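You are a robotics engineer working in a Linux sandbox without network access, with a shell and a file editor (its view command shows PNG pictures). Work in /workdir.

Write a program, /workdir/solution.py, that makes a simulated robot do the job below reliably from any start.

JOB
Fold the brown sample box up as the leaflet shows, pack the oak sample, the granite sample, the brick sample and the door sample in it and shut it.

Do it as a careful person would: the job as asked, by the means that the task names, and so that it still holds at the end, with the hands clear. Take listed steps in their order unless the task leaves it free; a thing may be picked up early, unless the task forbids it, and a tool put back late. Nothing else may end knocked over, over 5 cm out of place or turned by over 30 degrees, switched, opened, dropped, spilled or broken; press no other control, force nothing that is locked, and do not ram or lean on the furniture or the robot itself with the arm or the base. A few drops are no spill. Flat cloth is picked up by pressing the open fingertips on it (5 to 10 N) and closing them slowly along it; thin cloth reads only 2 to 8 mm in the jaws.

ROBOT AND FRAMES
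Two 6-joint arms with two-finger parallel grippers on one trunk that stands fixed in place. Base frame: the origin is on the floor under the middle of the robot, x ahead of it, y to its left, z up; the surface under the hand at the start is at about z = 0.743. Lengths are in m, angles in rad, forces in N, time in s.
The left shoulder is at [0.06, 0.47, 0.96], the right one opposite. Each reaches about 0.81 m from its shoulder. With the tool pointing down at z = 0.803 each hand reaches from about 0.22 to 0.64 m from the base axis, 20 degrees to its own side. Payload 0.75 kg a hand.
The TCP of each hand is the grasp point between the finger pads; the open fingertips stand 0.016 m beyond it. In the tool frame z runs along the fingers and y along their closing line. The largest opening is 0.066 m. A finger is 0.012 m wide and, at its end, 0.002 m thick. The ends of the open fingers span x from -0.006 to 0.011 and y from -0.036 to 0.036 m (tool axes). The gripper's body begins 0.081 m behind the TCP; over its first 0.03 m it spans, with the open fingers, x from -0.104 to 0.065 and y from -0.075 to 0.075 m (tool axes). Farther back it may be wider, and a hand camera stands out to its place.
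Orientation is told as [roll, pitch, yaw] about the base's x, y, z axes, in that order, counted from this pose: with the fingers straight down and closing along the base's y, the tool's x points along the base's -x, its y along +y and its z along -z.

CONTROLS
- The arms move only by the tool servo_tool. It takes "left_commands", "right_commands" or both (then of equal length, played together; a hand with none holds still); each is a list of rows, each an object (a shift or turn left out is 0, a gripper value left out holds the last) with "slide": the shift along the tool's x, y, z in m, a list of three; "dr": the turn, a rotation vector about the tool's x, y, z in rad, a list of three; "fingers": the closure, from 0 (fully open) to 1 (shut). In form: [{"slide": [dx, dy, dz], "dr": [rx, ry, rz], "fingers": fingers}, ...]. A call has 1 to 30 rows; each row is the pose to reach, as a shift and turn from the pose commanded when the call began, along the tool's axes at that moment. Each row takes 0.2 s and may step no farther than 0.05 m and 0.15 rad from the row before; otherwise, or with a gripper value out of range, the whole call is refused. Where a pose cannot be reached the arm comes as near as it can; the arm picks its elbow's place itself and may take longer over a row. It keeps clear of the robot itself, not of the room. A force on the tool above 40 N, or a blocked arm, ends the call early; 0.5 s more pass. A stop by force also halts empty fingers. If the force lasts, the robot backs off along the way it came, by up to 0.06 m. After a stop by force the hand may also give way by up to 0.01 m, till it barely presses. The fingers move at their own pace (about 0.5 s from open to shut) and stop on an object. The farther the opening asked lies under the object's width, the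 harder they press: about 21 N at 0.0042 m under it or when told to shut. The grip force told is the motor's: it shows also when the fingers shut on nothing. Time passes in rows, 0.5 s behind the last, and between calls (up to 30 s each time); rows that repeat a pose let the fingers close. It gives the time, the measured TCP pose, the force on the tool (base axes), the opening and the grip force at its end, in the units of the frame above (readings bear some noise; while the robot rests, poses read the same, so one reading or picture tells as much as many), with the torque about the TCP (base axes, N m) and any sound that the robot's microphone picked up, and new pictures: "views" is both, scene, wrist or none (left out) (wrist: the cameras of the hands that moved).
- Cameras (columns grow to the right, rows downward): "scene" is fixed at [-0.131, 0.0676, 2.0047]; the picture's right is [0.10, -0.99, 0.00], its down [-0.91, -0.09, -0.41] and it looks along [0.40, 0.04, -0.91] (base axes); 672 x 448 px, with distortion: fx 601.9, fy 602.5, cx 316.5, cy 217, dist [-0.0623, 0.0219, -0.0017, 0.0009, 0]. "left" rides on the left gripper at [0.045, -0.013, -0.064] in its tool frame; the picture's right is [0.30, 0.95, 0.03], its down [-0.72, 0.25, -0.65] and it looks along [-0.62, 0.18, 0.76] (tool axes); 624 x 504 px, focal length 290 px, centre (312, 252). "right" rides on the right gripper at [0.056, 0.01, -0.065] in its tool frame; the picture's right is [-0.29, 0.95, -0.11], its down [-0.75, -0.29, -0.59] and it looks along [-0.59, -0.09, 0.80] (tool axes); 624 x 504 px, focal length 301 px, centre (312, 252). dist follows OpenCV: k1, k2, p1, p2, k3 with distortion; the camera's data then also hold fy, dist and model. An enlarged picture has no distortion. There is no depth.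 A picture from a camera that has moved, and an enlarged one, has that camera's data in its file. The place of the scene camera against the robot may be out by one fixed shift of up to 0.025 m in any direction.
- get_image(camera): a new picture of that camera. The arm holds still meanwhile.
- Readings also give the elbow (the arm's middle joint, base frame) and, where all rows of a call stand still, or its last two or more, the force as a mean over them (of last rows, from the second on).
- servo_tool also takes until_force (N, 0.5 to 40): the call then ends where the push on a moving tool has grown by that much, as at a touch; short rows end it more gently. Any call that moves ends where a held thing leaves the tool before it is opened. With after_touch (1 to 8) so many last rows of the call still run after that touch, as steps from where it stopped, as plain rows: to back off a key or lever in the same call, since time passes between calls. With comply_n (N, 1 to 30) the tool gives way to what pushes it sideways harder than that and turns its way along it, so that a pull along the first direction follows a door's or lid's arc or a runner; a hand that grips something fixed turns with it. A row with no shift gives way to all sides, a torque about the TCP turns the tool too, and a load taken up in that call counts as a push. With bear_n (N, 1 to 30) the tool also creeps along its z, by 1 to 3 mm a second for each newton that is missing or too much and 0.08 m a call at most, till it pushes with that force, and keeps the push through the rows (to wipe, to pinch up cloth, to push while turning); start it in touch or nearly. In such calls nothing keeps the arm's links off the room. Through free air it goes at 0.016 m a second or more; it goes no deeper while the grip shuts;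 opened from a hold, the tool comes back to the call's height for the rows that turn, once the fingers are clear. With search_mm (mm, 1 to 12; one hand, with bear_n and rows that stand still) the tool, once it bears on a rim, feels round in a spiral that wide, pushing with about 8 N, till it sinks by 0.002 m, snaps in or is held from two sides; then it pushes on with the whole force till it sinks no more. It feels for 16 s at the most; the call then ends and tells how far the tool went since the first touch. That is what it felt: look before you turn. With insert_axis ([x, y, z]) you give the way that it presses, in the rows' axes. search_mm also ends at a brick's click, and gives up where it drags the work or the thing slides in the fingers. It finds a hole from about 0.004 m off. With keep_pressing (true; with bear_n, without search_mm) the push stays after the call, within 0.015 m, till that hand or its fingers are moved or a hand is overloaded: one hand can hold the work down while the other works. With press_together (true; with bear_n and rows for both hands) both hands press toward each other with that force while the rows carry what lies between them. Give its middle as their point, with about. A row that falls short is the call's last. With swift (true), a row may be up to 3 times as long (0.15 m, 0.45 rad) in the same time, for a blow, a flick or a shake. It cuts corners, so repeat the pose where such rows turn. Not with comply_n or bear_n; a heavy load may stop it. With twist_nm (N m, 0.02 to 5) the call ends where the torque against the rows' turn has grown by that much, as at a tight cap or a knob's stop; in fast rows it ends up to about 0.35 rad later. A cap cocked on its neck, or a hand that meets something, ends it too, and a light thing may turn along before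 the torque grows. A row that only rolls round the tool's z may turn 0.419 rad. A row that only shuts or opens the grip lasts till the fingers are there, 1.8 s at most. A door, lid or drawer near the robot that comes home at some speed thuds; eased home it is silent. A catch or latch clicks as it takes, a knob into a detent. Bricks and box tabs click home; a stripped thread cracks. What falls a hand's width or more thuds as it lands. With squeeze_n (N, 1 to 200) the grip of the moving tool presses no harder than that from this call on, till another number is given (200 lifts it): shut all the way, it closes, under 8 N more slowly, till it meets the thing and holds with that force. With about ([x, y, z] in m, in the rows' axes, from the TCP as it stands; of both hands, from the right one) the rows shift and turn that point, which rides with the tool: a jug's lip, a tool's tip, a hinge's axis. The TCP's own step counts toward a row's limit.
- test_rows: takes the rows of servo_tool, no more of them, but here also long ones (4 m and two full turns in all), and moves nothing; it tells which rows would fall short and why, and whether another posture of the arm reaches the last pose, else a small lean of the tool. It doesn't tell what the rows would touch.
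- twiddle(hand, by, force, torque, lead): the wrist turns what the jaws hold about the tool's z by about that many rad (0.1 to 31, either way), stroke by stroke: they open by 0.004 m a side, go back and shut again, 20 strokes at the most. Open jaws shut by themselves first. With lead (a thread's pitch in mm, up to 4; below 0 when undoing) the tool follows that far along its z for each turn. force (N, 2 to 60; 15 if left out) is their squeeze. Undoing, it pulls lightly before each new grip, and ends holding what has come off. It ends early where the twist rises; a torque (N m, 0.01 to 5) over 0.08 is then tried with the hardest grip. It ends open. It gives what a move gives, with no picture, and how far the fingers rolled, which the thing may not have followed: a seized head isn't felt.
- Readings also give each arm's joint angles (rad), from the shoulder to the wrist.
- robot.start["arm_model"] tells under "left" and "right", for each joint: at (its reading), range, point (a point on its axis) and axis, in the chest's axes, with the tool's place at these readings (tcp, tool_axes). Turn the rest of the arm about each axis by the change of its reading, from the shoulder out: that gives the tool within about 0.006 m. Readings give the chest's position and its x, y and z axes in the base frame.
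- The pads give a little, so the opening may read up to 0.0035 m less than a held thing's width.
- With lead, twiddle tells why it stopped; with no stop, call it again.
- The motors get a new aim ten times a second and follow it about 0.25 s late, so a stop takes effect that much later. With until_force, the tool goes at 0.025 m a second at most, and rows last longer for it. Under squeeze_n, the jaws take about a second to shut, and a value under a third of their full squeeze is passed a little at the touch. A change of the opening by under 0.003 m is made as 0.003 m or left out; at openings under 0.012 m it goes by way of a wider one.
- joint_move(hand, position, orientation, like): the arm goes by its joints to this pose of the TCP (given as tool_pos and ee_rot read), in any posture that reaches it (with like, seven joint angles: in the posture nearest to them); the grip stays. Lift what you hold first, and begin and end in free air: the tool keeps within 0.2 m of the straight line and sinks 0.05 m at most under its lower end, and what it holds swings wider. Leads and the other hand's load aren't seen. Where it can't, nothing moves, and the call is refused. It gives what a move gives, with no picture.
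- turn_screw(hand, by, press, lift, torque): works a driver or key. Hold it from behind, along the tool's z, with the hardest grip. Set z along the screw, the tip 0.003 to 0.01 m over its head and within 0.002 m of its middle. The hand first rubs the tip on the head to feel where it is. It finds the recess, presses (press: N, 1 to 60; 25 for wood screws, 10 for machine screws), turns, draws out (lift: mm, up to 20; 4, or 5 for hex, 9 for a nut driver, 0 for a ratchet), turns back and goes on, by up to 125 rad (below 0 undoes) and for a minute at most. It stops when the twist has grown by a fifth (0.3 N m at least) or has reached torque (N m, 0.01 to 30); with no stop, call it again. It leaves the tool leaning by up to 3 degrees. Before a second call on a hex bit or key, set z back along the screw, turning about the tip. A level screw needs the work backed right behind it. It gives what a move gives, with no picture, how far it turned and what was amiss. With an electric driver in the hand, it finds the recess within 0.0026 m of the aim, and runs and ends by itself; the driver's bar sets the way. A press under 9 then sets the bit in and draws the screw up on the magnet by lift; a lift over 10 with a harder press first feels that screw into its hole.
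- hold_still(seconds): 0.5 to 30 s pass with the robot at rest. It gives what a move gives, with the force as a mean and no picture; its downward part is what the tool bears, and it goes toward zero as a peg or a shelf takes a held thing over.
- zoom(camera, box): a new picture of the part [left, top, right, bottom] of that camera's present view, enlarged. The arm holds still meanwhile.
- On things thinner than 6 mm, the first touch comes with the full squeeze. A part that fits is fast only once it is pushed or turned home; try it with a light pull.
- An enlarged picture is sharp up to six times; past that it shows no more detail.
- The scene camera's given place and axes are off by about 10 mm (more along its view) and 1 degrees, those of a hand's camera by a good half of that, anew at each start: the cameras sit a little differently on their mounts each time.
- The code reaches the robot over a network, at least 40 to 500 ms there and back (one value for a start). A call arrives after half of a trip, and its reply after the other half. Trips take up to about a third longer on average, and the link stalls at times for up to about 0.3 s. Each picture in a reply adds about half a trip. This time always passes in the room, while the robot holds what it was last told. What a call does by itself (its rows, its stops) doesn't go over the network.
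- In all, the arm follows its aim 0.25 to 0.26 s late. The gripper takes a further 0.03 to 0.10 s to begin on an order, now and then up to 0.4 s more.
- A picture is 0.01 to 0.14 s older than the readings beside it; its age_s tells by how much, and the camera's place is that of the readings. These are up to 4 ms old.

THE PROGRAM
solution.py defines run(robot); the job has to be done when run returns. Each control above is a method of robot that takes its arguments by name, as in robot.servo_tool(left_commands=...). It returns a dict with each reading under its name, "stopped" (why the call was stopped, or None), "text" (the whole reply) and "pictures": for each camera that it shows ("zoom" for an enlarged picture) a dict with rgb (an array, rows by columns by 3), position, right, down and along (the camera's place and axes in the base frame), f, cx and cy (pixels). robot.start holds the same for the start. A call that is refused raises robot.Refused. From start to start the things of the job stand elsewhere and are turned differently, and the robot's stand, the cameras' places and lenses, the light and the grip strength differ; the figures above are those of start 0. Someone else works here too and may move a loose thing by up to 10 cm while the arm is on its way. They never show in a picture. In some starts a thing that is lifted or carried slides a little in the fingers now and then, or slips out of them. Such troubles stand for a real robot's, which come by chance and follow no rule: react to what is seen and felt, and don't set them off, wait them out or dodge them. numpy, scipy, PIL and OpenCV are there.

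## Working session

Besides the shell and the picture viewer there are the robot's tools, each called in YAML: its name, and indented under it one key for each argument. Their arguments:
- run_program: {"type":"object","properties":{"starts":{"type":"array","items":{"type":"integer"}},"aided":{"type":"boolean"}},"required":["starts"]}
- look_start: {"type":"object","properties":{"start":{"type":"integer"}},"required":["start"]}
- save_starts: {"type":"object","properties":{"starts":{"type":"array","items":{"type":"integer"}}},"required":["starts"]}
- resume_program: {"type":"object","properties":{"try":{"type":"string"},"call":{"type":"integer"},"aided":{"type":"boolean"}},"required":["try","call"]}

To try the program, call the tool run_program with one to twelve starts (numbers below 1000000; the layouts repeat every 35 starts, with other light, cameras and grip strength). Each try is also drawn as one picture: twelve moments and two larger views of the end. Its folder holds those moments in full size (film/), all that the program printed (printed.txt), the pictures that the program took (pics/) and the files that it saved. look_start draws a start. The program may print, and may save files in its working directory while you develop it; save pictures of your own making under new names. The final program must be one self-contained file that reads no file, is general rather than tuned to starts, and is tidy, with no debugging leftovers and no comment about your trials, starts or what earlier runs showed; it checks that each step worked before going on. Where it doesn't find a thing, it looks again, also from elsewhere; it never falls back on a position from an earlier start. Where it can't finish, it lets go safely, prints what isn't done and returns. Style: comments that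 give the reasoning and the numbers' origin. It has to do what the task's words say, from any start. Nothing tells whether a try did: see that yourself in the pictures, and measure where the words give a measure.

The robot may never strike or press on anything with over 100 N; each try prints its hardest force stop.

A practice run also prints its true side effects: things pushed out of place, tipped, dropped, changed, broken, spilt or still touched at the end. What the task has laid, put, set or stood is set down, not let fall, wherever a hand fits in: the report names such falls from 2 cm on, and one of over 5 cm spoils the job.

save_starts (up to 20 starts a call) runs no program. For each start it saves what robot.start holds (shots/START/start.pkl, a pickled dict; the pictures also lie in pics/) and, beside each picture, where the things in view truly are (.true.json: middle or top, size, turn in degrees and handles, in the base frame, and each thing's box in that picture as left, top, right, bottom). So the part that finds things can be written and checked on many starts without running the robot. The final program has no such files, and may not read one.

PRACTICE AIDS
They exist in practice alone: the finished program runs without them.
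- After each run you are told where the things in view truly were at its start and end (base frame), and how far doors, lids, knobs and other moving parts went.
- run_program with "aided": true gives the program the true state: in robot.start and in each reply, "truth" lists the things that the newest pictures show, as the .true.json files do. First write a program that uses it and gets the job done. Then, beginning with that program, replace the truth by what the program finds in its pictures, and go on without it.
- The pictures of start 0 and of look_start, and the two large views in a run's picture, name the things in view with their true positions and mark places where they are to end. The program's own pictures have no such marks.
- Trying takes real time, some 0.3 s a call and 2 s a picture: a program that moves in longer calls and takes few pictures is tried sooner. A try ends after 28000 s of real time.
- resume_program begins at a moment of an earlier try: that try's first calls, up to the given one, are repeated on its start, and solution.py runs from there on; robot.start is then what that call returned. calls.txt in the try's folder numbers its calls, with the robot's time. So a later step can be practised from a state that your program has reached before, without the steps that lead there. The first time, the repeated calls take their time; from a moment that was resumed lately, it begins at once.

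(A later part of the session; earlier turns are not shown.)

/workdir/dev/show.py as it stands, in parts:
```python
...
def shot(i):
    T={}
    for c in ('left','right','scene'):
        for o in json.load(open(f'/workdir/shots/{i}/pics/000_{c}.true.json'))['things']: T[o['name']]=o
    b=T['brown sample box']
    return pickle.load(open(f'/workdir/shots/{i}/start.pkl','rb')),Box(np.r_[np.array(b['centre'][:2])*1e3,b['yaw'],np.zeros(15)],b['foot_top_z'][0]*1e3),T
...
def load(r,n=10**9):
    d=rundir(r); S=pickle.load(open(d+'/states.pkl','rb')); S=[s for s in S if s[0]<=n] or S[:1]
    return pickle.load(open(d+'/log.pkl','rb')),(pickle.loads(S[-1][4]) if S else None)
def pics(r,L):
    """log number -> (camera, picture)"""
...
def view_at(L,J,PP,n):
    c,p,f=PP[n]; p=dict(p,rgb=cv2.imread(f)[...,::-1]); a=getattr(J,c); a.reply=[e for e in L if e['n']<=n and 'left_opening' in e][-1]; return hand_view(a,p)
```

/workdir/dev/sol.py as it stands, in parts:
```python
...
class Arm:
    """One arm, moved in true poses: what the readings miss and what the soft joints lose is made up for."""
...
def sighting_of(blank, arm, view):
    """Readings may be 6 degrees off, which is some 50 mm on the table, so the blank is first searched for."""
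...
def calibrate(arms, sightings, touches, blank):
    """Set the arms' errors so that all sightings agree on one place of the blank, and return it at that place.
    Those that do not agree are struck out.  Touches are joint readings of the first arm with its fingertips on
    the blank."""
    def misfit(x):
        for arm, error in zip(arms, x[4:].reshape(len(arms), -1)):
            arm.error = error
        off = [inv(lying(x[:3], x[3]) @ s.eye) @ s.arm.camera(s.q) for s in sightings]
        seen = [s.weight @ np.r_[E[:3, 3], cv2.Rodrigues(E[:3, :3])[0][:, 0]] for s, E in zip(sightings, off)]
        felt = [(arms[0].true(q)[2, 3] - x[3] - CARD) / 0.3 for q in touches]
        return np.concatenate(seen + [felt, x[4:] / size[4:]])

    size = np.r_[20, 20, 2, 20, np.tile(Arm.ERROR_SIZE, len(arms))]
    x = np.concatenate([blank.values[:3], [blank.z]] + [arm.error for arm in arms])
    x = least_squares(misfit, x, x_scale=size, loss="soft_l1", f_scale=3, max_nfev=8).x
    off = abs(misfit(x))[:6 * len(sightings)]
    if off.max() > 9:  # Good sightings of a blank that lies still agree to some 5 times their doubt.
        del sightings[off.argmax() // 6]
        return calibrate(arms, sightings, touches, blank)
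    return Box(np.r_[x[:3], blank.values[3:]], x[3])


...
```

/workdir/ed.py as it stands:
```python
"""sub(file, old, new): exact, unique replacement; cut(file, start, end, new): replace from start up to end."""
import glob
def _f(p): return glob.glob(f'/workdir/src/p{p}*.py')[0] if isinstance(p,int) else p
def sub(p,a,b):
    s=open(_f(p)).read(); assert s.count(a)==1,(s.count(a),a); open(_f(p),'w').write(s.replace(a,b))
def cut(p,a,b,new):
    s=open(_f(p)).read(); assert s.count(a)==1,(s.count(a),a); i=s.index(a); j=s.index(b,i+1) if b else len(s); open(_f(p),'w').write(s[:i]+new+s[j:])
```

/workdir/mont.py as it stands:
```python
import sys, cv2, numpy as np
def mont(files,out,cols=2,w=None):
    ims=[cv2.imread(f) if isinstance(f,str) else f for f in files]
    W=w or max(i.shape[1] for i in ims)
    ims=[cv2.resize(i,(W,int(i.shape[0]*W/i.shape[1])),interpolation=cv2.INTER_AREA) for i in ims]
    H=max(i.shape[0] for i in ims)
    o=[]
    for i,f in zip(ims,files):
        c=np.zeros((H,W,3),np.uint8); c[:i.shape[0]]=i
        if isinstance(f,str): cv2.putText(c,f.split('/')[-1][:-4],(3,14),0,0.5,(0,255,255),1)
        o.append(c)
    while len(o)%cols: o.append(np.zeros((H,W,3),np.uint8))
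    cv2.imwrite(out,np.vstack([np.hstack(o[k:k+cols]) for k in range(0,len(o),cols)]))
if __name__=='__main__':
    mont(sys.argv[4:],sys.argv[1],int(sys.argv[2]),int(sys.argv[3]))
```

```bash
cd /workdir && cat src/p6_room.py src/p7_bench.py
```

```text
# ---------------------------------------------------------------------------------------------------- planning

# Joint ranges to plan in: short of the stops, of a stretched elbow and of a straight wrist, which flips.
EASY_LOW, EASY_HIGH = np.array([-2.9, -1.7, -1.05, -2.4, 0.2, -2.9]), np.array([2.9, 1.15, 1.47, 2.4, 2.1, 2.9])
# A step can be done with the hand leaning along the crease, and with either finger outermost.
Style = namedtuple("Style", "lean flip")


def across(crease, style, point, direction, offset=0.0, along=0.0):
    """The pose of a hand that closes across a crease.  Seen along the crease, the hand stands in this direction
    from its fingertips, and the point lies offset from the middle between them, toward the smaller angles."""
    back, out = np.array([cos(direction), 0, sin(direction)]), np.array([sin(direction), 0, -cos(direction)])
    return crease @ hand_pose(np.array([point[0], along, point[1]]) - offset * out,
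                              -back * cos(style.lean) - Y * sin(style.lean), style.flip * out)


def sweep(make, keys, n=8):
    """Ways made from rows of values, with n even steps from each row to the next."""
    rows = [keys[0]] + [row for a, b in zip(keys, keys[1:]) for row in np.linspace(a, b, n + 1)[1:]]
    return [make(*row) for row in rows]


def forearm(arm, poses):
    """For each hand pose, where the elbow is and which way the forearm runs from it."""
    elbow = SHOULDER[arm.side] + Rotation.from_euler("ZY", posture(arm.side, poses)[:, :2]).apply(UPPER_ARM)
    return elbow[:, None], unit(poses[:, :3, 3] - HAND * poses[:, :3, 2] - elbow)[:, None]


def forearm_gap(arm, poses, points):
    """For each hand pose, how far its set of points is from the forearm, which is some 70 mm thick."""
    elbow, along = forearm(arm, poses)
    points = points - elbow
    return norm(points - along * np.clip((points * along).sum(-1, keepdims=True), 0, FOREARM), axis=-1).min(-1) - 35


def balls(arm, poses):
    """For each hand pose, the middles of balls that make up the hand and the forearm."""
    elbow, along = forearm(arm, poses)
    return np.concatenate([moved(poses, HAND_BALLS), elbow + along * np.arange(100, FOREARM, 35)[:, None]], 1)


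def body_gap(points):
    """How far points are, at least, from the robot's platform and from the arms' feet on it."""
    x, y, z = np.moveaxis(points, -1, 0)
    from_axis = np.hypot(x - SHOULDER["left"][0], abs(y) - SHOULDER["left"][1])
    return np.minimum(np.maximum(x - PLATFORM_FRONT, np.maximum(z - PLATFORM_TOP, PLATFORM_UNDER - z)),
                      np.maximum(from_axis - 120, abs(z - 910) - 90))


class Room:
    """What the hands and the box have to keep clear of, and how far the table is known to reach."""

    def __init__(self, blank):
        # The blank's rim may stand out a little over the table's edge.
        self.z, self.samples, self.ground = blank.z, [], 0.9 * blank.corners()[:, :2] + 0.1 * blank.values[:2]
        self.bears(self.ground)
        # Till it is found, the leaflet is taken to stand right behind the blank.
        self.leaflet = Leaflet([*moved(blank.pose, 165 * X)[:2], blank.values[2]], blank.z)

    def bears(self, points):
        """The table is convex, so it reaches at least round all that has been seen to stand on it."""
        self.ground = cv2.convexHull(np.r_[self.ground, points[:, :2]].astype(np.float32))[:, 0].astype(float)

    def footing(self, points):
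        """How far points are within the known table."""
        inward = unit(np.roll(self.ground, -1, 0) - self.ground) @ [[0, 1], [-1, 0]]
        return (points[..., :2] @ inward.T - (self.ground * inward).sum(1)).min(-1)

    def gap(self, points):
        """How far points are, at least, from the robot's body, the leaflet and the samples."""
        x, y, z = np.moveaxis(moved(inv(self.leaflet.pose), points), -1, 0)
        before = (z * LEAFLET_BACK - x * LEAFLET_UP) / np.hypot(LEAFLET_BACK, LEAFLET_UP)
        gaps = [body_gap(points), np.maximum(before, np.maximum(abs(y) - LEAFLET_HALF, z - LEAFLET_UP))]
        for sample in self.samples:
            gaps.append((abs(moved(inv(sample.pose), points)) - sample.values[3:] * (0.5, 0.5, 1)).max(-1))
        return np.minimum.reduce(gaps)

    def leeway(self, arm, poses):
        """By how much a row of hand poses, or each of a stack of such rows, could be off before the hand comes
        within 10 mm of something or a joint leaves its easy range.  A radian counts as 150 mm."""
        q = posture(arm.side, poses) - arm.error[:6]
        swing = abs(np.diff(q, axis=-2)).max((-1, -2), initial=0)
        joints = np.minimum(np.minimum(q - EASY_LOW, EASY_HIGH - q).min((-1, -2)), 1.8 - swing)
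        points = moved(poses, HAND_OUTLINE)
        on_table = points[..., 2:, 2].min((-1, -2)) < self.z + 2
        # The robot stops a hand 15 mm from its body, and goes by the readings in that.
        near_body = hand_pose((260, SHOULDER[arm.side][1] / 2, PLATFORM_TOP))
        misread = (chain(arm.side, arm.joints(near_body))[0] - near_body)[:3, 3]
        gap = np.minimum(self.gap(points), body_gap(points + misread) - 10)
        return np.minimum(150 * joints, gap.min((-1, -2)) - 10) - 100 * on_table

    def standing(self, places, points):
        """The like for points of the box, in its own frame, with the box at these places."""
        bottom, points = (moved(lying(places, self.z), p) for p in (PANELS["bottom"].pieces[0], points))
        return np.minimum(self.gap(points).min(-1) - 8, self.footing(bottom).min(-1) + 10)

    def choose(self, arm, box, plan, leans, can_turn, other_leeway):
        """The place of the box and the style that leave a step the most leeway, and that leeway.  Beyond 15 mm
        more is no better; then it counts not to lean the hand and not to move the box, or not far.  Further needs
        are told by other_leeway(box's pose, hand's poses), which is asked only where it can matter."""
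        def worth(leeway):
            return min(3 * leeway, leeway, 15)

        def rim(corners):
            return moved(local, np.linspace(corners[:-2:2], corners[2::2], 3, endpoint=False).reshape(-1, 3))

        def some(ways):
            return [ways[k] for k in sorted(set(np.linspace(0, len(ways) - 1, 13).round().astype(int)))]

        here, local, shape = box.values[:3], inv(box.pose), box.corners()
        lifted = {k: rim(way.box) for k, way in enumerate(some(plan(box, Style(0, 1)))) if way.box is not None}
        yaws = range(-48, 49, 8) if can_turn else here[2:]
        places = np.r_[[here], grid(range(290, 531, 15), range(100, 521, 20), yaws)]
        room = np.minimum.reduce([self.standing(places, points) for points in [rim(shape), *lifted.values()]])
        for share in (0.25, 0.5, 0.75):  # The way there may be as tight as the present place.
            passing = self.standing(here + share * (places - here), rim(shape))
            room -= 100 * (passing < min(passing[0], 0) - 1)
        keep = (room > -8) | (np.arange(len(room)) == 0)
        places, room, options = places[keep], room[keep], []
        boxes = lying(places, self.z)
        effort = np.r_[0, 9 + 0.02 * norm((places - here)[1:] * (1, 1, 5), axis=1)]
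        for style in map(Style._make, product(leans, (1, -1))):
            ways = some(plan(box, style))
            poses = boxes[:, None] @ local @ np.array([way.pose for way in ways])
            pressing = moved(poses[:, [way.press > 0 for way in ways]], HAND_OUTLINE[:2])
            leeways = np.minimum.reduce(
                [room, self.leeway(arm, poses), self.footing(pressing).min((-1, -2), initial=99)]
                + [forearm_gap(arm, poses[:, k], moved(boxes, points)) for k, points in lifted.items()])
            options += zip(leeways, effort + 0.35 * abs(style.lean), places, poses, repeat(style))
        best, most = None, -np.inf
        for leeway, cost, place, poses, style in sorted(options, key=lambda option: option[1] - worth(option[0])):
            if worth(leeway) - cost <= most or best and leeway < -20:
                break
            leeway = min(leeway, other_leeway(lying(place, self.z), poses))
            if worth(leeway) - cost > most:
                best, most = (place, style, leeway), worth(leeway) - cost
        return best
# ------------------------------------------------------------------------------------- looking and getting ready

TABLE_ABOUT = 743.0
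# Standpoints for calibration: the point of the blank to look at, the camera's offset from it and the hand's roll.
# They begin high, while the arm's error is unknown, and spread over the tilts and rolls that folding needs.
LEFT_STANDPOINTS = [((0, 60), (-90, 0, 330), 0), ((0, 0), (20, -60, 290), -40), ((0, 200), (-40, 90, 280), 40),
                    ((0, 260), (-20, -110, 200), 85), ((-70, 230), (70, 0, 190), 10), ((90, 200), (-140, 0, 170), -10),
                    ((100, 0), (20, 0, 190), 0), ((-100, 0), (-50, -30, 200), 25), ((0, -130), (0, 110, 200), -70),
                    ((0, -120), (-30, -110, 200), -110), ((60, -60), (-130, 0, 210), -170), ((0, 180), (0, 20, 230), -150)]
RIGHT_STANDPOINTS = [((0, -110), (-50, -140, 330), 70), ((0, -130), (-120, -200, 260), 30),
                     ((0, -130), (60, -200, 260), 110), ((0, -140), (0, -60, 240), 150),
                     ((0, -140), (-40, -100, 220), 0), ((0, -140), (0, -260, 220), 80),
                     ((0, -120), (30, -120, 300), 50)]
ON_BOTTOM = [hand_pose((x, 20, CARD)) for x in (60, 0, -60)]


class Bench:
    """The robot at the table: what it knows of the things there, and how it looks and gets ready for a step."""

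    def __init__(self, robot):
        self.robot = robot
        self.left, self.right = Arm(robot, "left"), Arm(robot, "right")
        self.box = self.room = None
        self.focus, self.more_offsets, self.outcomes = np.zeros(3), [], [{}]

    @property
    def front_locked(self):
        return self.left.clicks > 0

    def travel(self, arm, T, width=None, holding=False):
        tops = [self.box.folded(outcome).corners()[:, 2].max() for outcome in self.outcomes]
        top = max(tops) if arm is self.left else self.box.z + 56
        arm.travel(T, max(top + 35, self.box.z + 70), width, holding)

    def park(self, arm):
        T = hand_pose([280, 440 if arm is self.left else -330, 970])
        if norm((arm.aim() - T)[:3, 3]) > 20:
            self.travel(arm, T, WIDEST)

    def picture(self, arm):
        return hand_view(arm, self.robot.get_image(camera=arm.side)["pictures"][arm.side])

    def scene(self, *earlier):
        """A view of the scene camera.  The arms are black, so with earlier pictures they can be taken out."""
        picture = self.robot.get_image(camera="scene")["pictures"]["scene"]
        view = View(picture, camera_pose(picture))
        for other in earlier:
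            view.rgb = np.where((other.rgb.sum(-1) > 1.15 * view.rgb.sum(-1))[..., None], other.rgb, view.rgb)
        view.hide_platform()
        return view

    def view_from(self, arm, target, offset, roll=0.0):
        """Look at the target just past the fingertips, from as near to target + offset as there is room for."""
        sight, options = unit(22 * X - arm.mount[:3, 3] * (1, 0.5, 1)), []
        for change in grid(range(-120, 121, 30), range(-240, 121, 30), (0, 40, 80), (-30, 0, 30)):
            eye = target + offset + change[:3]
            R = (hand_pose(eye, target - eye, np.r_[polar(1, 90 + roll + change[3]), 0])[:3, :3]
                 @ hand_pose(eye, sight)[:3, :3].T)
            options.append((norm(change), pose(R, eye - R @ arm.mount[:3, 3])))
        change, poses = map(np.array, zip(*options))
        leeway = self.room.leeway(arm, poses[:, None])
        if leeway.max() < 15:
            raise Setback("there is no room to look from")
        self.travel(arm, poses[np.where(leeway < 15, np.inf, change).argmin()], WIDEST)
        return self.picture(arm)

    def find_blank(self):
        """Find the flat blank with the scene camera, anywhere within the left arm's reach."""
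        views = [self.scene()]
        for arm, y in ((self.right, -330), (self.left, 440), (self.left, 200), (self.left, 650)):
            arm.travel(hand_pose([280, y, 1000]), 1000, WIDEST)
            if arm is self.right:
                continue
            views.append(self.scene(*views))
            blank = Box(np.r_[380, 260, 0, np.zeros(len(CREASES))], TABLE_ABOUT)
            views[-1].seek_card(views[-1].colours_round(blank)[0])
            blank = search(views[-1:], search(views[-1:], blank, 240, 60, 14, 4), 20, 6, 5, 1.5)
            fit = refine(views[-1:], blank, np.r_[20, 20, 5, blank.values[3:]], (8, 0.012))
            if fit.points > 120:
                return blank, views[-1]
        raise Setback("the flat box was not found")

    def sight_blank(self, arm, standpoints, sightings):
        """Calibrate an arm on the flat blank, from standpoints given as (point of the blank, offset, roll)."""
        enough = len(sightings) + 2 * len(standpoints) // 3
        for point, offset, roll in standpoints:
            try:
                view = self.view_from(arm, moved(self.box.pose, (*point, 0)), offset, roll)
                sighting = sighting_of(self.box, arm, view)
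            except Setback:
                continue
            if sighting:
                sightings.append(sighting)
                self.box = calibrate(list(dict.fromkeys(s.arm for s in sightings)), sightings, [], self.box)
        if len(sightings) < enough:
            raise Setback(f"the flat box has been moved, or the {arm.side} hand's camera does not make it out")

    def touch_blank(self, point):
        """The left arm's joint readings with its shut fingers resting on the blank, near this point of it."""
        arm, points = self.left, grid(range(-70, 71, 20), range(-60, 261, 20), [CARD])
        poses = np.array([hand_pose(at) for at in moved(self.box.pose, points)])
        tight = np.maximum(20 - self.room.leeway(arm, poses[:, None]), 0)
        T = poses[(norm(points[:, :2] - point, axis=1) + 20 * tight).argmin()]
        self.travel(arm, raised(T, 40), 0)
        arm.move(raised(T, 10), pace=12)
        for depth in range(0, 13, 3):
            arm.move(raised(T, -depth), press=3, pace=5)
            if arm.reading("ft_force")[2] > 6:  # Friction alone reads as up to 4 N.
                return posture(arm.side, arm.read())
        raise Setback("the box was not felt where it was seen")

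    def survey(self):
        """Find the blank, calibrate both arms and the scene camera on it, and find the leaflet."""
        self.box, scene = self.find_blank()
        self.room, sightings = Room(self.box), []
        self.left.error, self.right.error = np.zeros((2, len(Arm.ERROR_SIZE)))
        self.sight_blank(self.left, LEFT_STANDPOINTS[:-2], sightings)
        scene = self.scene(scene)
        self.park(self.left)
        self.sight_blank(self.right, RIGHT_STANDPOINTS, sightings)
        self.park(self.right)
        self.sight_blank(self.left, LEFT_STANDPOINTS[-2:], sightings)  # These show that it has lain still.
        self.park(self.left)
        scene.seek_card(scene.colours_round(self.box)[0])
        seen = search([scene], search([scene], self.box, 80, 6, 8, 2), 10, 3, 4, 1)
        fit = refine([scene], seen, np.r_[20, 20, 5, seen.values[3:]], (8, 0.012))
        scene.eye = self.box.pose @ inv(fit.thing.pose) @ fit.eyes[0]
        for sighting in sightings:
            sighting.view.eye = sighting.arm.camera(sighting.q)
        views = [sighting.view for sighting in sightings] + [scene]
        colours = [view.colours_round(self.box) for view in views]
        for arm in (self.left, self.right):
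            arm.card_colour, arm.table_colour = np.median([c for c, s in zip(colours, sightings) if s.arm is arm], 0)
        self.room = Room(self.box)
        leaflet, agreement = find_leaflet(views, colours, self.box)
        if agreement > 0.5:
            self.room.leaflet = leaflet
            self.room.bears(leaflet.corners())
        touches = [self.touch_blank(point) for point in ((60, -40), (0, 40), (40, 220))]
        self.box = calibrate([self.left, self.right], sightings, touches, self.box)
        self.room.z = self.box.z

    def expect(self, *outcomes):
        """Note at which angles a move may leave some creases, the likeliest first.  The next look decides."""
        self.outcomes = [*outcomes, {name: self.box[name] for name in outcomes[0]}]
        self.box = self.box.folded(outcomes[0])

    def look(self):
        """Measure the box from two sides of the point in focus.  It may have been moved by 10 cm; if it is not
        made out within that, it is looked for farther afield, from higher up."""
        target, views = moved(self.box.pose, self.focus), []
        for offsets, reach, swing, enough in ((((-100, -60, 260), (40, 70, 260)), 130, 30, 0.78),
                                              (((-60, 100, 400), (-60, -100, 400)), 260, 90, 0.66)):
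            offsets += tuple(self.box.pose[:3, :3] @ offset for offset in self.more_offsets)
            for offset in sorted(offsets, key=lambda offset: norm(target + offset - self.left.aim()[:3, 3])):
                views.append(self.view_from(self.left, target, offset, self.box.values[2]))
                views[-1].seek_card(self.left.card_colour)
            fits = []
            for outcome in self.outcomes:
                if all(fit.share < 0.88 for fit in fits):  # The right shape has some 0.85 to 0.99 of its outline.
                    fits.append(measure(views, self.box.folded(outcome), list(outcome), reach, swing))
            fit = max(fits, key=lambda fit: fit.points * fit.share ** 3)
            if fit.points > 60 and fit.share > enough:
                self.box, self.outcomes = fit.thing, [{}]
                return views
        raise Setback("the box does not look as it should")

    def hover(self, way):
        """Go to the first point of a step, and make sure that the box is still where it was."""
        self.travel(self.left, way.pose, WIDEST)
        view, before = self.picture(self.left), self.box.values[:3].copy()
        view.seek_card(self.left.card_colour)
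        if in_place(view, self.box) < 0.5:
            self.look()
            if norm((self.box.values[:3] - before) * (1, 1, 3)) > 5:
                raise Setback("the box has been moved")
            self.travel(self.left, way.pose)
        self.left.squeeze = 200
        self.left.fingers(way.width)

    def let_creep(self):
        self.left.reply = self.robot.hold_still(seconds=CREEP_TIME)

    def pinch(self, thinnest=0.8, thickest=5.0):
        """Shut the fingers on the card.  A crease that is too stiff for them softens while it is held."""
        self.left.squeeze = 200
        self.left.fingers(0)
        before = thickest + 15
        while thickest < self.left.opening() < before - 0.3:
            before = self.left.opening()
            self.let_creep()
        if not thinnest < self.left.opening() < thickest:
            raise Setback("the fingers have not got hold of the card")

    def handles(self):
        """Hand poses, in the box's frame, that hold it by a standing wall and can be reached where it is."""
        walls = [(side, 0) for side in ("near side", "far side") if self.box[side] > 70]
        holds = [across(self.box.crease(wall), Style(0, flip), (middle, 33), 89)
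                 for (wall, middle), flip in product([("front wall", -3.5)] if self.front_locked else walls, (1, -1))]
        return [inv(self.box.pose) @ hold for hold in holds
                if self.front_locked or self.room.leeway(self.left, hold[None]) > -5]

    def slide_to(self, place):
        """Slide the box over the table: by a wall, or else under the fingertips, which cannot turn it."""
        arm, ends = self.left, lying([self.box.values[:3], place], self.box.z)
        start, goal = ends @ max(self.handles() or ON_BOTTOM, key=lambda hold: self.room.leeway(arm, ends @ hold))
        if self.handles():
            self.hover(Way(start @ shift(-40 * Z), 46))
            arm.move(start, pace=10)
            self.pinch(thickest=12)
            arm.follow([Way(goal)] * 2, pace=14)
        else:
            # The card creeps behind the fingertips by about an eighth of the way.
            goal = shift((goal - start)[:3, 3] / 8) @ goal
            self.hover(Way(raised(start, 40), WIDEST))
            arm.bear([Way(start, None, 6)] + [Way(start, None, 12)] * 2, 11, 17, per_call=1, pace=6)
            arm.bear([Way(T, None, 12) for T in straight(start, goal, 10, 5)], 11, 17, per_call=4)
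        self.box.values[:3] = place
        arm.let_go(max(arm.opening(), 36), 45)

    def rests(self):
        """Poses, in the box's frame, in which the right hand can rest on its front end, leaning away from it.  On
        the standing front wall that is at a corner, where the tuck does not come down."""
        spots, leans = ((grid((-90, 90), [-74], [59]), (45, 60)) if self.front_locked else
                        (grid((-55, 0, 55), [-186], [CARD + 2]), (30, 44)))
        return np.array([hand_pose(spot, (*polar(sin(lean), toward), -cos(lean)), (*polar(flip, toward + 90), 0))
                         for spot, lean, toward, flip in product(spots, leans, (70, 90, 110), (1, -1))])

    def best_rest(self, rests, poses):
        """The rest that leaves the most leeway while the left hand goes through the poses, and that leeway.  The
        right hand comes and goes at the first and the last of them.  The robot keeps its arms 15 mm apart."""
        def gaps(right, left):
            distances = cdist(balls(self.right, right).reshape(-1, 3), balls(self.left, left).reshape(-1, 3))
            return distances.reshape(len(right), -1).min(1) - 2 * BALL - 15

        leeway = self.room.leeway(self.right, np.stack([raised(rests, 15) @ shift(-90 * Z), rests], 1))
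        rests, leeway = (values[leeway >= min(leeway.max(), -7)] for values in (rests, leeway))
        leeway = np.minimum.reduce([leeway, gaps(rests, poses), gaps(raised(rests, 15) @ shift(-60 * Z), poses[[0, -1]])])
        return rests[leeway.argmax()], leeway.max()

    def steady(self, ways):
        arm, (rest, _) = self.right, self.best_rest(self.box.pose @ self.rests(), np.array([way.pose for way in ways]))
        self.travel(arm, raised(rest, 15) @ shift(-90 * Z), 8 if self.front_locked else 20)
        arm.move(raised(rest, 15))
        arm.settle(2)
        arm.move(rest, press=4, pace=5)
        arm.bear([Way(rest, None, 10)] * 3, 9, 14, per_call=1)

    def stop_steadying(self):
        above = raised(self.right.aim(), 8)
        self.right.follow([Way(above), Way(above @ shift(-90 * Z))], pace=12)
        self.park(self.right)

    def approach(self, plan, leans=(0,), steadied=False, left_of=-np.inf):
        """Put the box where there is room for the ways plan(box, style), go to the first and return the style."""
        def other_leeway(box, poses):
            leeways = [moved(box, PANELS["bottom"].pieces[0])[:, 1].min() - left_of]
            if not np.allclose(box, self.box.pose):
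                leeways.append(self.room.leeway(self.left, (box @ (handles or ON_BOTTOM))[:, None]).max())
            if steadied:
                leeways.append(self.best_rest(box @ rests, poses)[1])
            return min(leeways)

        handles, rests = self.handles(), self.rests()
        for slides_left in (3, 2, 1, 0):
            place, style, leeway = self.room.choose(self.left, self.box, plan, leans, bool(handles), other_leeway)
            if leeway < -10:
                break
            if norm((place - self.box.values[:3]) * (1, 1, 3)) <= max(0, leeway - 4 * slides_left) / 2:
                self.hover(plan(self.box, style)[0])
                if steadied:
                    self.steady(plan(self.box, style))
                return style
            if slides_left:
                self.slide_to(place)
                self.look()
        raise Setback("there is no room for this step")
```

```bash
cd /workdir && ls runs | tail -12; cat dev/harness.py; cat dev/show.py; ./sb 076 | cut -c1-200 | head -50
```

```text
075_start18
075_start5
076_start10
076_start12
076_start15
076_start18
076_start2
076_start3
076_start4
076_start5
076_start6
076_start8
"""Development wrapper: logs calls, truth and states; resumes from saved states."""
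import sys, pickle, glob, time, traceback, functools, copy
import numpy as np
np.set_printoptions(precision=1,suppress=True,linewidth=220)
P=None
def _proxy(): return P
SHORT={'bottom':'b','front wall':'fw','wall top':'wt','inner wall':'iw','back wall':'bw','lid':'l','tuck':'lf','far side':'rs','near side':'ls','far front ear':'rfe','near front ear':'lfe','far back ear':'rbe','near back ear':'lbe','far wing':'rlw','near wing':'llw'}
class Proxy:
    def __init__(s,robot): s.r=robot; s.start=robot.start; s.n=0; s.log=[]; s.truth={}; s.ang={}; s.last=robot.start; s.fmax=0; s.txt=open('log.txt','w'); s.states=[]; s.meas=[]; s.depth=0
    def __reduce__(s): return _proxy,()
    def say(s,*a): a=[{k:round(v) for k,v in x.items() if abs(v)>1} if isinstance(x,dict) else x for x in a]; print(s.n,'%.0fs'%s.last['t'],' '*s.depth,*a,file=s.txt,flush=True)
    def __getattr__(s,name):
        if name.startswith('__'): raise AttributeError(name)
        f=getattr(s.r,name)
        if name=='Refused': return f
        def call(**kw):
            try: r=f(**kw)
            except s.r.Refused as e: s.say('REFUSED',name,str(e)[:200]); raise
            s.n+=1
            if 'left_tool_pos' in r: s.last=r; s.fmax=max(s.fmax,np.linalg.norm(r['left_ft_force']))
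            e={k:v for k,v in r.items() if k!='pictures'}; e['call']=name; e['n']=s.n; e['pictures']={c:{k:v for k,v in p.items() if k!='rgb'} for c,p in r.get('pictures',{}).items()}
            for c,p in r.get('pictures',{}).items(): p['id']=(s.n,c)
            if hasattr(s,'job'): e['at']=s.job.left.aim(); e['st']={h:(a.command.copy(),a.q.copy(),a.drift.copy(),kw.get(h+'_commands',[None])[-1],len(kw.get(h+'_commands',[]))) for h in ('left','right') for a in [getattr(s.job,h)]}
            s.log.append(e)
            for o in r.get('truth') or []:
                s.truth[o['name']]=o
                if 'now' in o: s.ang[''.join(w[0] for w in o['name'].split()[3:])]=o['now']
            if r.get('stopped'): s.say('STOP',r['stopped'][:110])
            for l in r['text'].split('\n'):
                if 'heard' in l or 'reach' in l: s.say('!',l[:170])
            return r
        return call
def fmt(a):
    if isinstance(a,(float,np.floating)): return '%.1f'%a
    if isinstance(a,np.ndarray) and a.shape==(4,4): return str(a[:3,3].round())
    if hasattr(a,'values') and not callable(a.values): return str(a.values[:3].round())
    if callable(a): return ''
    if isinstance(a,(tuple,list)): return ' '.join(map(fmt,a))
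    return str(a)[:40]
def state(job):
    b=job.box; T=P.truth.get('brown sample box'); L=P.__dict__.setdefault('shown',{}); o=[]
    for n,k in SHORT.items():
        v=(b[n],P.ang.get(k,np.nan))
        if max(abs(np.nan_to_num(np.subtract(v,L.get(n,(0,0))))))>2: L[n]=np.nan_to_num(v); o.append('%s=%.0f/%.0f'%(k,*v))
    return ' '.join(['%.0f %.0f %.1f'%tuple(b.values[:3])]+(['(d%.0f,%.0f,%.0f t%s)'%(*(b.values[:3]-[T['centre'][0]*1e3,T['centre'][1]*1e3,T['yaw']]),T.get('tilt'))] if T else [])+o).replace('/nan','')
def nearest(s):
    o=[(np.linalg.norm(np.array(o['centre'][:2])*1e3-s.values[:2]),n,o) for n,o in P.truth.items() if n.endswith('sample') and 'goal' not in n]
    if not o: return ''
    d,n,o=min(o,key=lambda x:x[0]); return '%s d%s %.0f size%s'%(n[:5],(s.values[:2]-np.array(o['centre'][:2])*1e3).round(),(s.values[2]-o['yaw']+90)%180-90,np.array(o.get('size',0))*1e3) if d<40 else '-'
def instrument(M):
    def traced(cls,name,after=None,before=True):
        f=getattr(cls,name,None)
        if f is None: return
        @functools.wraps(f)
        def g(*a,**k):
            if before: P.say(name,fmt([getattr(x,'side',x) for x in a[1:]])); P.depth+=1
            try: r=f(*a,**k)
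            except M.Setback as e:
                if not hasattr(e,'told'): e.told=1; P.say('SETBACK in',name,str(e)[:100])
                raise
            finally: P.depth-=before
            if after: after(r,*a)
            return r
        setattr(cls,name,g)
    def looked(r,job,*a): P.say('look',state(job),'n%d %.2f F%.0f'%(P.fit.points,P.fit.share,P.fmax)); P.fmax=0; keep()
    def measured(r,views,box,*a): P.fit=r if P.__dict__.get('fitn')!=P.n or r.points*r.share**3>P.fit.points*P.fit.share**3 else P.fit; P.fitn=P.n; P.meas.append(dict(n=P.n,views=[(v.lens,v.eye,np.packbits(v.clear>0)) for v in views],box=(box.values.copy(),box.z),args=a,out=r.thing.values.copy(),ang=dict(P.ang),truth=dict(P.truth)))
    for n in [n for c in M.Job.__mro__[:-1] for n,f in vars(c).items() if callable(f) and n[0]!='_' and n not in ('steps','pinch','steady','stop_steadying','withdraw','lid_gap','expect','rests','best_rest','free_round','from_box','room_for','in_tray','hemmed_in','look_in_tray','count_as_packed','release','reach_for','handle','let_creep','lean_share','work','park','travel','picture','scene','view_from','look','hover','handles','make_room','approach','for_samples','samples_in','sight_blank','touch_blank','find_blank','attempt')]: traced(M.Job,n)
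    traced(M.Job,'look',looked,False); traced(M,'measure',measured,False)
    traced(M,'in_place',lambda r,*a:r<.8 and P.say('in_place %.2f'%r),False)
    traced(M,'fit_sample',lambda r,*a:P.say('sample',r.thing.values,r.points,'%.2f'%r.share,M.is_sample(r),nearest(r.thing)),False)
    traced(M,'find_in_tray',lambda r,v,b,s:P.say('tray',M.moved(M.inv(b.pose),r[0].pose[:3,3])[:2].round(),'%.2f'%r[1]),False)
    traced(M.Arm,'bear',lambda r,*a:None,False)
    traced(M.Room,'choose',lambda r,*a:P.say('choose',r[0].round(),*r[1],'lee %.0f'%r[2]),False)
    traced(M,'sighting_of',lambda r,*a:r or P.say('no sighting'),False)
    traced(M,'find_leaflet',lambda r,*a:P.say('leaflet',fmt(r)),False)
def keep():
    j=copy.copy(P.job)
    for k in ('sightings','scene_view'): j.__dict__.pop(k,None)
    P.states.append((P.n,P.last['t'],np.array(P.last['left_tool_pos']),P.step,pickle.dumps(j),dict(P.ang)))
def main(M,until=99,extra=None,step=None):
    instrument(M)
    def run(robot):
        global P; P=Proxy(robot); P.step=0; t0=time.time()
        if robot.start['t']<.5: P.job=M.Job(P)
        else:
            for f in sorted(glob.glob('/workdir/runs/*/states.pkl'))[::-1]:
                m=[s for s in pickle.load(open(f,'rb')) if abs(robot.start['t']-s[1])<1.5 and abs(s[2]-robot.start['left_tool_pos']).max()<.002]
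                if m: P.n,_,_,P.step,j,P.ang=m[-1]; P.job=pickle.loads(j); break
        for k,v in vars(M.Job(P)).items() if 'left' in robot.start.get('pictures',{}) and 'right' in robot.start['pictures'] else dict(outcomes=[{}],packed=[],carried=None).items(): P.job.__dict__.setdefault(k,v)
        for a in (P.job.left,P.job.right): a.__dict__.setdefault('clicks',2*P.job.__dict__.get('front_locked',0))
        if step is not None: P.step=step
        try:
            for P.step,(_,f) in list(enumerate(P.job.steps()))[P.step:until]:
                if P.n: keep()
                P.job.attempt(f) if hasattr(P.job,'attempt') else f()
            P.step=max(P.step,min(until,len(list(P.job.steps())))); keep()
            if extra: extra(P.job,P)
            P.say('DONE',state(P.job))
        except Exception: P.say('FAILED',[(f.name,f.lineno) for f in traceback.extract_tb(sys.exc_info()[2]) if f.name!='g'][-5:],repr(sys.exc_info()[1])[:300])
        finally:
            P.say('real %.0fs cpu %.0fs'%(time.time()-t0,time.process_time()))
            for n in ('log','states','meas'): pickle.dump(getattr(P,n),open(n+'.pkl','wb'))
    return run
import sys; sys.path[:0]=['/workdir/dev','/workdir']
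from sol import *; import pickle, json, glob, time
from mont import mont
np.set_printoptions(precision=1,suppress=True,linewidth=220)
def draw(view,*things,ev=False):
    im=np.clip(view.rgb[...,::-1]*1.3,0,255).astype(np.uint8).copy()
    if ev: im=np.dstack([(127+127*view.evidence).astype(np.uint8)]*3)
    im[view.clear==0]=im[view.clear==0]//2+np.uint8([40,0,40])
    for t,col in zip(things,[(0,255,0),(0,0,255),(255,255,0),(0,255,255)]*9):
        for u in view.pixels(moved(t.pose,Outline(view,t,4).points(t))):
            if abs(u).max()<5000: cv2.circle(im,(int(round(u[0]*8)),int(round(u[1]*8))),10,col,-1,cv2.LINE_AA,3)
    return im
def shot(i):
    T={}
    for c in ('left','right','scene'):
        for o in json.load(open(f'/workdir/shots/{i}/pics/000_{c}.true.json'))['things']: T[o['name']]=o
    b=T['brown sample box']
    return pickle.load(open(f'/workdir/shots/{i}/start.pkl','rb')),Box(np.r_[np.array(b['centre'][:2])*1e3,b['yaw'],np.zeros(15)],b['foot_top_z'][0]*1e3),T
def samples_of(T,z): return [Sample([*np.array(o['centre'][:2])*1e3,o['yaw'],*np.array(o['size'])*1e3],z) for n,o in T.items() if n.endswith('sample') and 'goal' not in n]
import harness
def rundir(r): return sorted(glob.glob('/workdir/runs/%s'%r) or glob.glob('/workdir/runs/%s*'%r))[0]
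def load(r,n=10**9):
    d=rundir(r); S=pickle.load(open(d+'/states.pkl','rb')); S=[s for s in S if s[0]<=n] or S[:1]
    return pickle.load(open(d+'/log.pkl','rb')),(pickle.loads(S[-1][4]) if S else None)
def pics(r,L):
    """log number -> (camera, picture)"""
    d=rundir(r); J={}
    for f in sorted(glob.glob(d+'/pics/*.png')):
        if '/000_' not in f: J.setdefault(f.split('_')[-1][:-4],[]).append(f)
    out={}
    for c,fs in J.items():
        fs.sort(key=lambda f:int(f.split('/')[-1].split('_')[0])); es=[e for e in L if c in e['pictures']]
        for e,f in zip(es[::-1],fs[::-1]) if len(fs)>=len(es) else zip(es,fs): out[e['n']]=(c,e['pictures'][c],f)
    return out
def view_at(L,J,PP,n):
    c,p,f=PP[n]; p=dict(p,rgb=cv2.imread(f)[...,::-1]); a=getattr(J,c); a.reply=[e for e in L if e['n']<=n and 'left_opening' in e][-1]; return hand_view(a,p)
== start10: 40 FAILED  GiveUp(ValueError('zero-size array to reduction o;
== start12: 40 FAILED  GiveUp(ValueError('zero-size array to reduction o;
== start15: 751 draw a sample lies out of reach;766 draw a sample lies out of reach;780 draw a sample lies out of reach;794 draw a sample lies out of reach;808 draw a sample lies out of reach;822 draw
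== start18: 40 FAILED  GiveUp(ValueError('zero-size array to reduction o;
== start2: 261 look the box does not look as it should;841 take the fingers have not got hold of a sample;946 carry the held thing left the tool; the commanded pose i;969 take a sample is no longer wh
== start3: 704 take the fingers have not got hold of a sample;904 DONE 375 241 14.7 (d7,-1,-1 t0);
== start4: 202 bear force 40 N;931 DONE 428 277 15.4 (d-2,-5,-1 t0);
== start5: 40 FAILED  GiveUp(ValueError('zero-size array to reduction o;
== start6: 868 take the fingers have not got hold of a sample;897 take the fingers have not got hold of a sample;926 take the fingers have not got hold of a sample;1045 DONE 370 239 14.5 (d3,-4,-0 t0)
== start8: 977 DONE 400 279 14.9 (d-0,4,-0 t0);
```

```bash
cd /workdir && head -12 runs/076_start5/log.txt | cut -c1-250; cat > tmp/c.py <<'E'
from show import *
import sol
for r in ('076_start5','076_start10','076_start12','076_start18','076_start3'):
    L,_=load(r); i=int(r.split('start')[1]); st,b,T=shot(i)
    class R: start=st
    arm=Arm(R,'left'); J=SimpleNamespace(left=arm)
    PP=pics(r,L); n=min(k for k,v in PP.items() if v[0]=='left')
    v=view_at(L,J,PP,n); b.z=743.
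    s=sighting_of(b,arm,v)
    ls=sol.least_squares
    def spy(f,x,**k):
        o=ls(f,x,**k); print(r,n,'nfev',o.nfev,f(x)[:6],o.fun[:6], 'more:',ls(f,x,**dict(k,max_nfev=40)).nfev, ls(f,x,**dict(k,max_nfev=40)).fun[:6]); return o
    sol.least_squares=spy
    try: calibrate([arm],[s],[],b)
    except ValueError: print('VE')
    sol.least_squares=ls
E
cp tmp/c.py dev/c.py; ./py dev/c.py
```

```text
0 0s  survey 
10 15s  let_go 
10 15s  survey 
16 22s  let_go 
16 22s  survey 
22 30s  let_go 
22 30s  survey 
28 37s  let_go 
28 37s  survey 
34 44s  let_go 
34 44s  survey 
40 51s  FAILED [('run', 95), ('attempt', 1910)] GiveUp(ValueError('zero-size array to reduction operation maximum which has no identity'))
076_start5 10 nfev 8 [  4.   -0.9 -20.5  10.2  -5.3  18.1] [-0.  -0.  -0.   0.6  0.1 -1.5] more: 15 [ 0.  0. -0.  0. -0.  0.]
076_start10 10 nfev 8 [-19.1   2.    4.    6.9  -7.5 -32.2] [ 0.3 -0.   0.1 -0.   0.4  0.5] more: 18 [-0.  0. -0.  0. -0. -0.]
076_start12 10 nfev 8 [10.3 -8.4 37.6 -0.9 -0.2 10.8] [-0.6 -0.1 -0.3 -0.   1.6  0.1] more: 13 [ 0.   0.   0.  -0.   0.1  0. ]
076_start18 10 nfev 8 [ 20.5 -20.3 -23.6  34.9  19.9 -36.2] [ 2.3  0.6 -7.3 18.   0.4  1.3] more: 21 [0.  0.  0.  0.1 0.  0. ]
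076_start18 10 nfev 8 [-0.7 -0.1 -0.3  0.9 -0.4  0.7] [ 0.1  0.   0.  -0.1  0.  -0.1] more: 29 [-0. -0. -0.  0. -0.  0.]
VE
076_start3 10 nfev 8 [ -0.9  -2.2  -6.4  16.6   3.6 -18.9] [ 0.3  0.7  4.7  1.5 -0.2  0.4] more: 19 [ 0.  0.  0.  0. -0. -0.]
```

```bash
cd /workdir && cat > tmp/e.py <<'E'
from ed import *
sub(5,'f_scale=3, max_nfev=8).x','f_scale=3, ftol=1e-3, max_nfev=40).x')
E
PYTHONPATH=. python3 tmp/e.py; cat > dev/c.py <<'E'
from show import *
import sol
from multiprocessing import Pool
def go(r):
    L,J0=load(r); i=int(r.split('start')[1]); st,b,T=shot(i)
    class R: start=st
    J=SimpleNamespace(left=Arm(R,'left'),right=Arm(R,'right')); b.z=743.
    PP=pics(r,L); S=[]; o=[]; ls=least_squares
    def spy(f,x,**k):
        t=time.process_time(); q=ls(f,x,**k); o.append('%d/%.0f/%.0fs'%(q.nfev,abs(q.fun[:6*len(S)]).max(),time.process_time()-t)); return q
    sol.least_squares=spy
    for n in sorted(k for k,v in PP.items() if v[0]!='scene')[:19]:
        s=sighting_of(b,getattr(J,PP[n][0]),view_at(L,J,PP,n))
        if s: S.append(s); b=calibrate(list(dict.fromkeys(s.arm for s in S)),S,[],b)
    return r,len(S),' '.join(o)
for x in Pool(6).map(go,sys.argv[1:]): print(*x)
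E
./py dev/c.py 076_start2 076_start3 076_start15 075_start18 075_start5 076_start8; nproc; cat dev/pk.py; grep -n "" runs/076_start15/log.txt | sed -n '/place_tray/,$p' | cut -c1-170 | head -40
```

```text
2
"""pk.py RUN: dry run of clearing and packing"""
from show import *
def go(r):
    S=pickle.load(open(rundir(r)+'/states.pkl','rb')); J=pickle.loads([s for s in S if s[3]>=2][0][4]); out=[]; t=time.time()
    J.packed,J.slots,J.carried,J.underway,J.more_offsets=[],[],None,None,[]
    J.find_samples=J.look=J.look_in_tray=lambda:None; J.park=J.release=J.hover=lambda a:None
    J.take=lambda a,s,h:out.append('%s %s slant%.0f'%(a.side[0],s.values[:3].round(),slant(h))); J.carry=lambda a,T:out.append('>%s;'%T[:2,3].round())
    J.left.opening=lambda:45; J.left.at=J.left.aim
    def draw(s,to): out.append('draw %s;'%s.values[:2].round()); s.values[:2]+=35*unit(to[:2]-s.values[:2]); return s
    J.draw=draw
    def slide(p): J.box.values[:3]=p
    J.slide_to=slide; J.clear_workplace(); out.append('||')
    J.box=J.box.folded({n:88 for n in CREASES}).folded({'bottom':0,'back wall':35,'lid':0,'tuck':65}); J.box.values[:3]=(400,max(200,max(s.values[1] for s in J.room.samples)+150),J.room.leaflet.values[2]); J.left.clicks=2
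    try:
        J.place_tray(); out.append('tray %s'%J.box.values[:3].round())
        for k in range(1,5): J.pack(k)
    except Setback as e: out.append(str(e))
    print(r[9:],re.sub(r'\. *| +',' ',' '.join(out)),'%.0fs'%(time.time()-t))
for r in sys.argv[1:]: go(r)
128:734 1798s  place_tray 
129:734 1798s   choose [500. 220.  -8.] 0 1 lee 16
130:734 1798s   slide_to [500. 220.  -8.]
131:748 1840s   look 501 217 -8.4 (d6,-3,-0 t0) lfe=87/90 n331 0.91 F10
132:748 1840s   choose [501. 217.  -8.] 0 1 lee 13
133:751 1848s  pack 1
134:751 1848s   lay_elsewhere [ 240. -123.   97.] 
135:751 1848s   draw [ 240. -123.   97.] [380.   0. 743.]
136:751 1848s    SETBACK in draw a sample lies out of reach
137:751 1848s  let_go 
138:756 1859s  look 501 218 -8.4 (d6,-2,-0 t0) n321 0.91 F9
139:756 1859s  pack 1
140:756 1859s   find_samples 
141:765 1892s    sample [406.6 -79.8  81.5  69.4  48.7  20.5] 143 0.93 True door  d[10.  1.] -1 size[70. 48. 17.]
142:765 1892s    sample [ 487.5 -181.2   69.8   76.    50.4   20.6] 128 0.96 True oak s d[13. -1.] -0 size[74. 48. 23.]
143:765 1892s    sample [ 576.3 -145.6   92.1   63.3   42.4   20.5] 84 0.71 True grani d[16. -1.] 1 size[66. 46. 19.]
144:765 1892s    sample [ 239.5 -122.9   96.8   70.9   46.1   20.5] 60 1.00 True brick d[8. 1.] -0 size[69. 44. 20.]
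145:765 1892s    sample [ 730.5 -358.1  147.2   68.3   32.7   20.5] 35 0.83 False -
146:765 1892s    sample [ 759.1 -376.9  146.5   67.8   33.7   20.5] 24 0.75 False -
147:766 1896s   lay_elsewhere [ 239. -123.   97.] 
148:766 1896s   draw [ 239. -123.   97.] [380.   0. 743.]
149:766 1896s    SETBACK in draw a sample lies out of reach
150:766 1896s  let_go 
151:770 1908s  look 501 218 -8.4 (d6,-2,-0 t0) n324 0.93 F7
152:770 1908s  pack 1
153:770 1908s   find_samples 
154:779 1941s    sample [406.5 -79.9  81.7  69.5  48.8  20.5] 142 0.93 True door  d[10.  1.] -0 size[70. 48. 17.]
155:779 1941s    sample [ 487.5 -181.5   69.7   76.1   50.4   20.6] 130 0.97 True oak s d[14. -2.] -0 size[74. 48. 23.]
156:779 1941s    sample [ 576.1 -145.9   92.    62.8   42.3   20.5] 90 0.76 True grani d[16. -1.] 1 size[66. 46. 19.]
157:779 1941s    sample [ 239.6 -122.9   96.7   70.8   46.2   20.5] 58 1.00 True brick d[9. 1.] -0 size[69. 44. 20.]
158:779 1941s    sample [ 728.3 -356.3  147.3   70.    32.3   20.5] 39 0.85 False -
159:779 1941s    sample [ 762.6 -378.6  147.3   67.6   33.7   20.5] 24 0.75 False -
160:779 1941s    sample [ 487.6 -181.3   69.7   76.1   50.4   20.6] 130 0.97 True oak s d[14. -1.] -0 size[74. 48. 23.]
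161:780 1945s   lay_elsewhere [ 240. -123.   97.] 
162:780 1945s   draw [ 240. -123.   97.] [380.   0. 743.]
163:780 1945s    SETBACK in draw a sample lies out of reach
164:780 1945s  let_go 
165:784 1957s  look 501 217 -8.4 (d6,-3,-0 t0) n324 0.94 F6
166:784 1957s  pack 1
167:784 1957s   find_samples multiprocessing.pool.RemoteTraceback: 
"""
Traceback (most recent call last):
  File "/workdir/dev/c.py", line 13, in go
    s=sighting_of(b,getattr(J,PP[n][0]),view_at(L,J,PP,n))
  File "/workdir/dev/sol.py", line 697, in sighting_of
    view.seek_card(view.colours_round(blank)[0])
                   ~~~~~~~~~~~~~~~~~~^^^^^^^
  File "/workdir/dev/sol.py", line 541, in colours_round
    raise Setback("the box is out of sight")
sol.Setback: the box is out of sight
"""

The above exception was the direct cause of the following exception:

Traceback (most recent call last):
  File "/workdir/dev/c.py", line 16, in <module>
    for x in Pool(6).map(go,sys.argv[1:]): print(*x)
             ~~~~~~~~~~~^^^^^^^^^^^^^^^^^
sol.Setback: the box is out of sight
```

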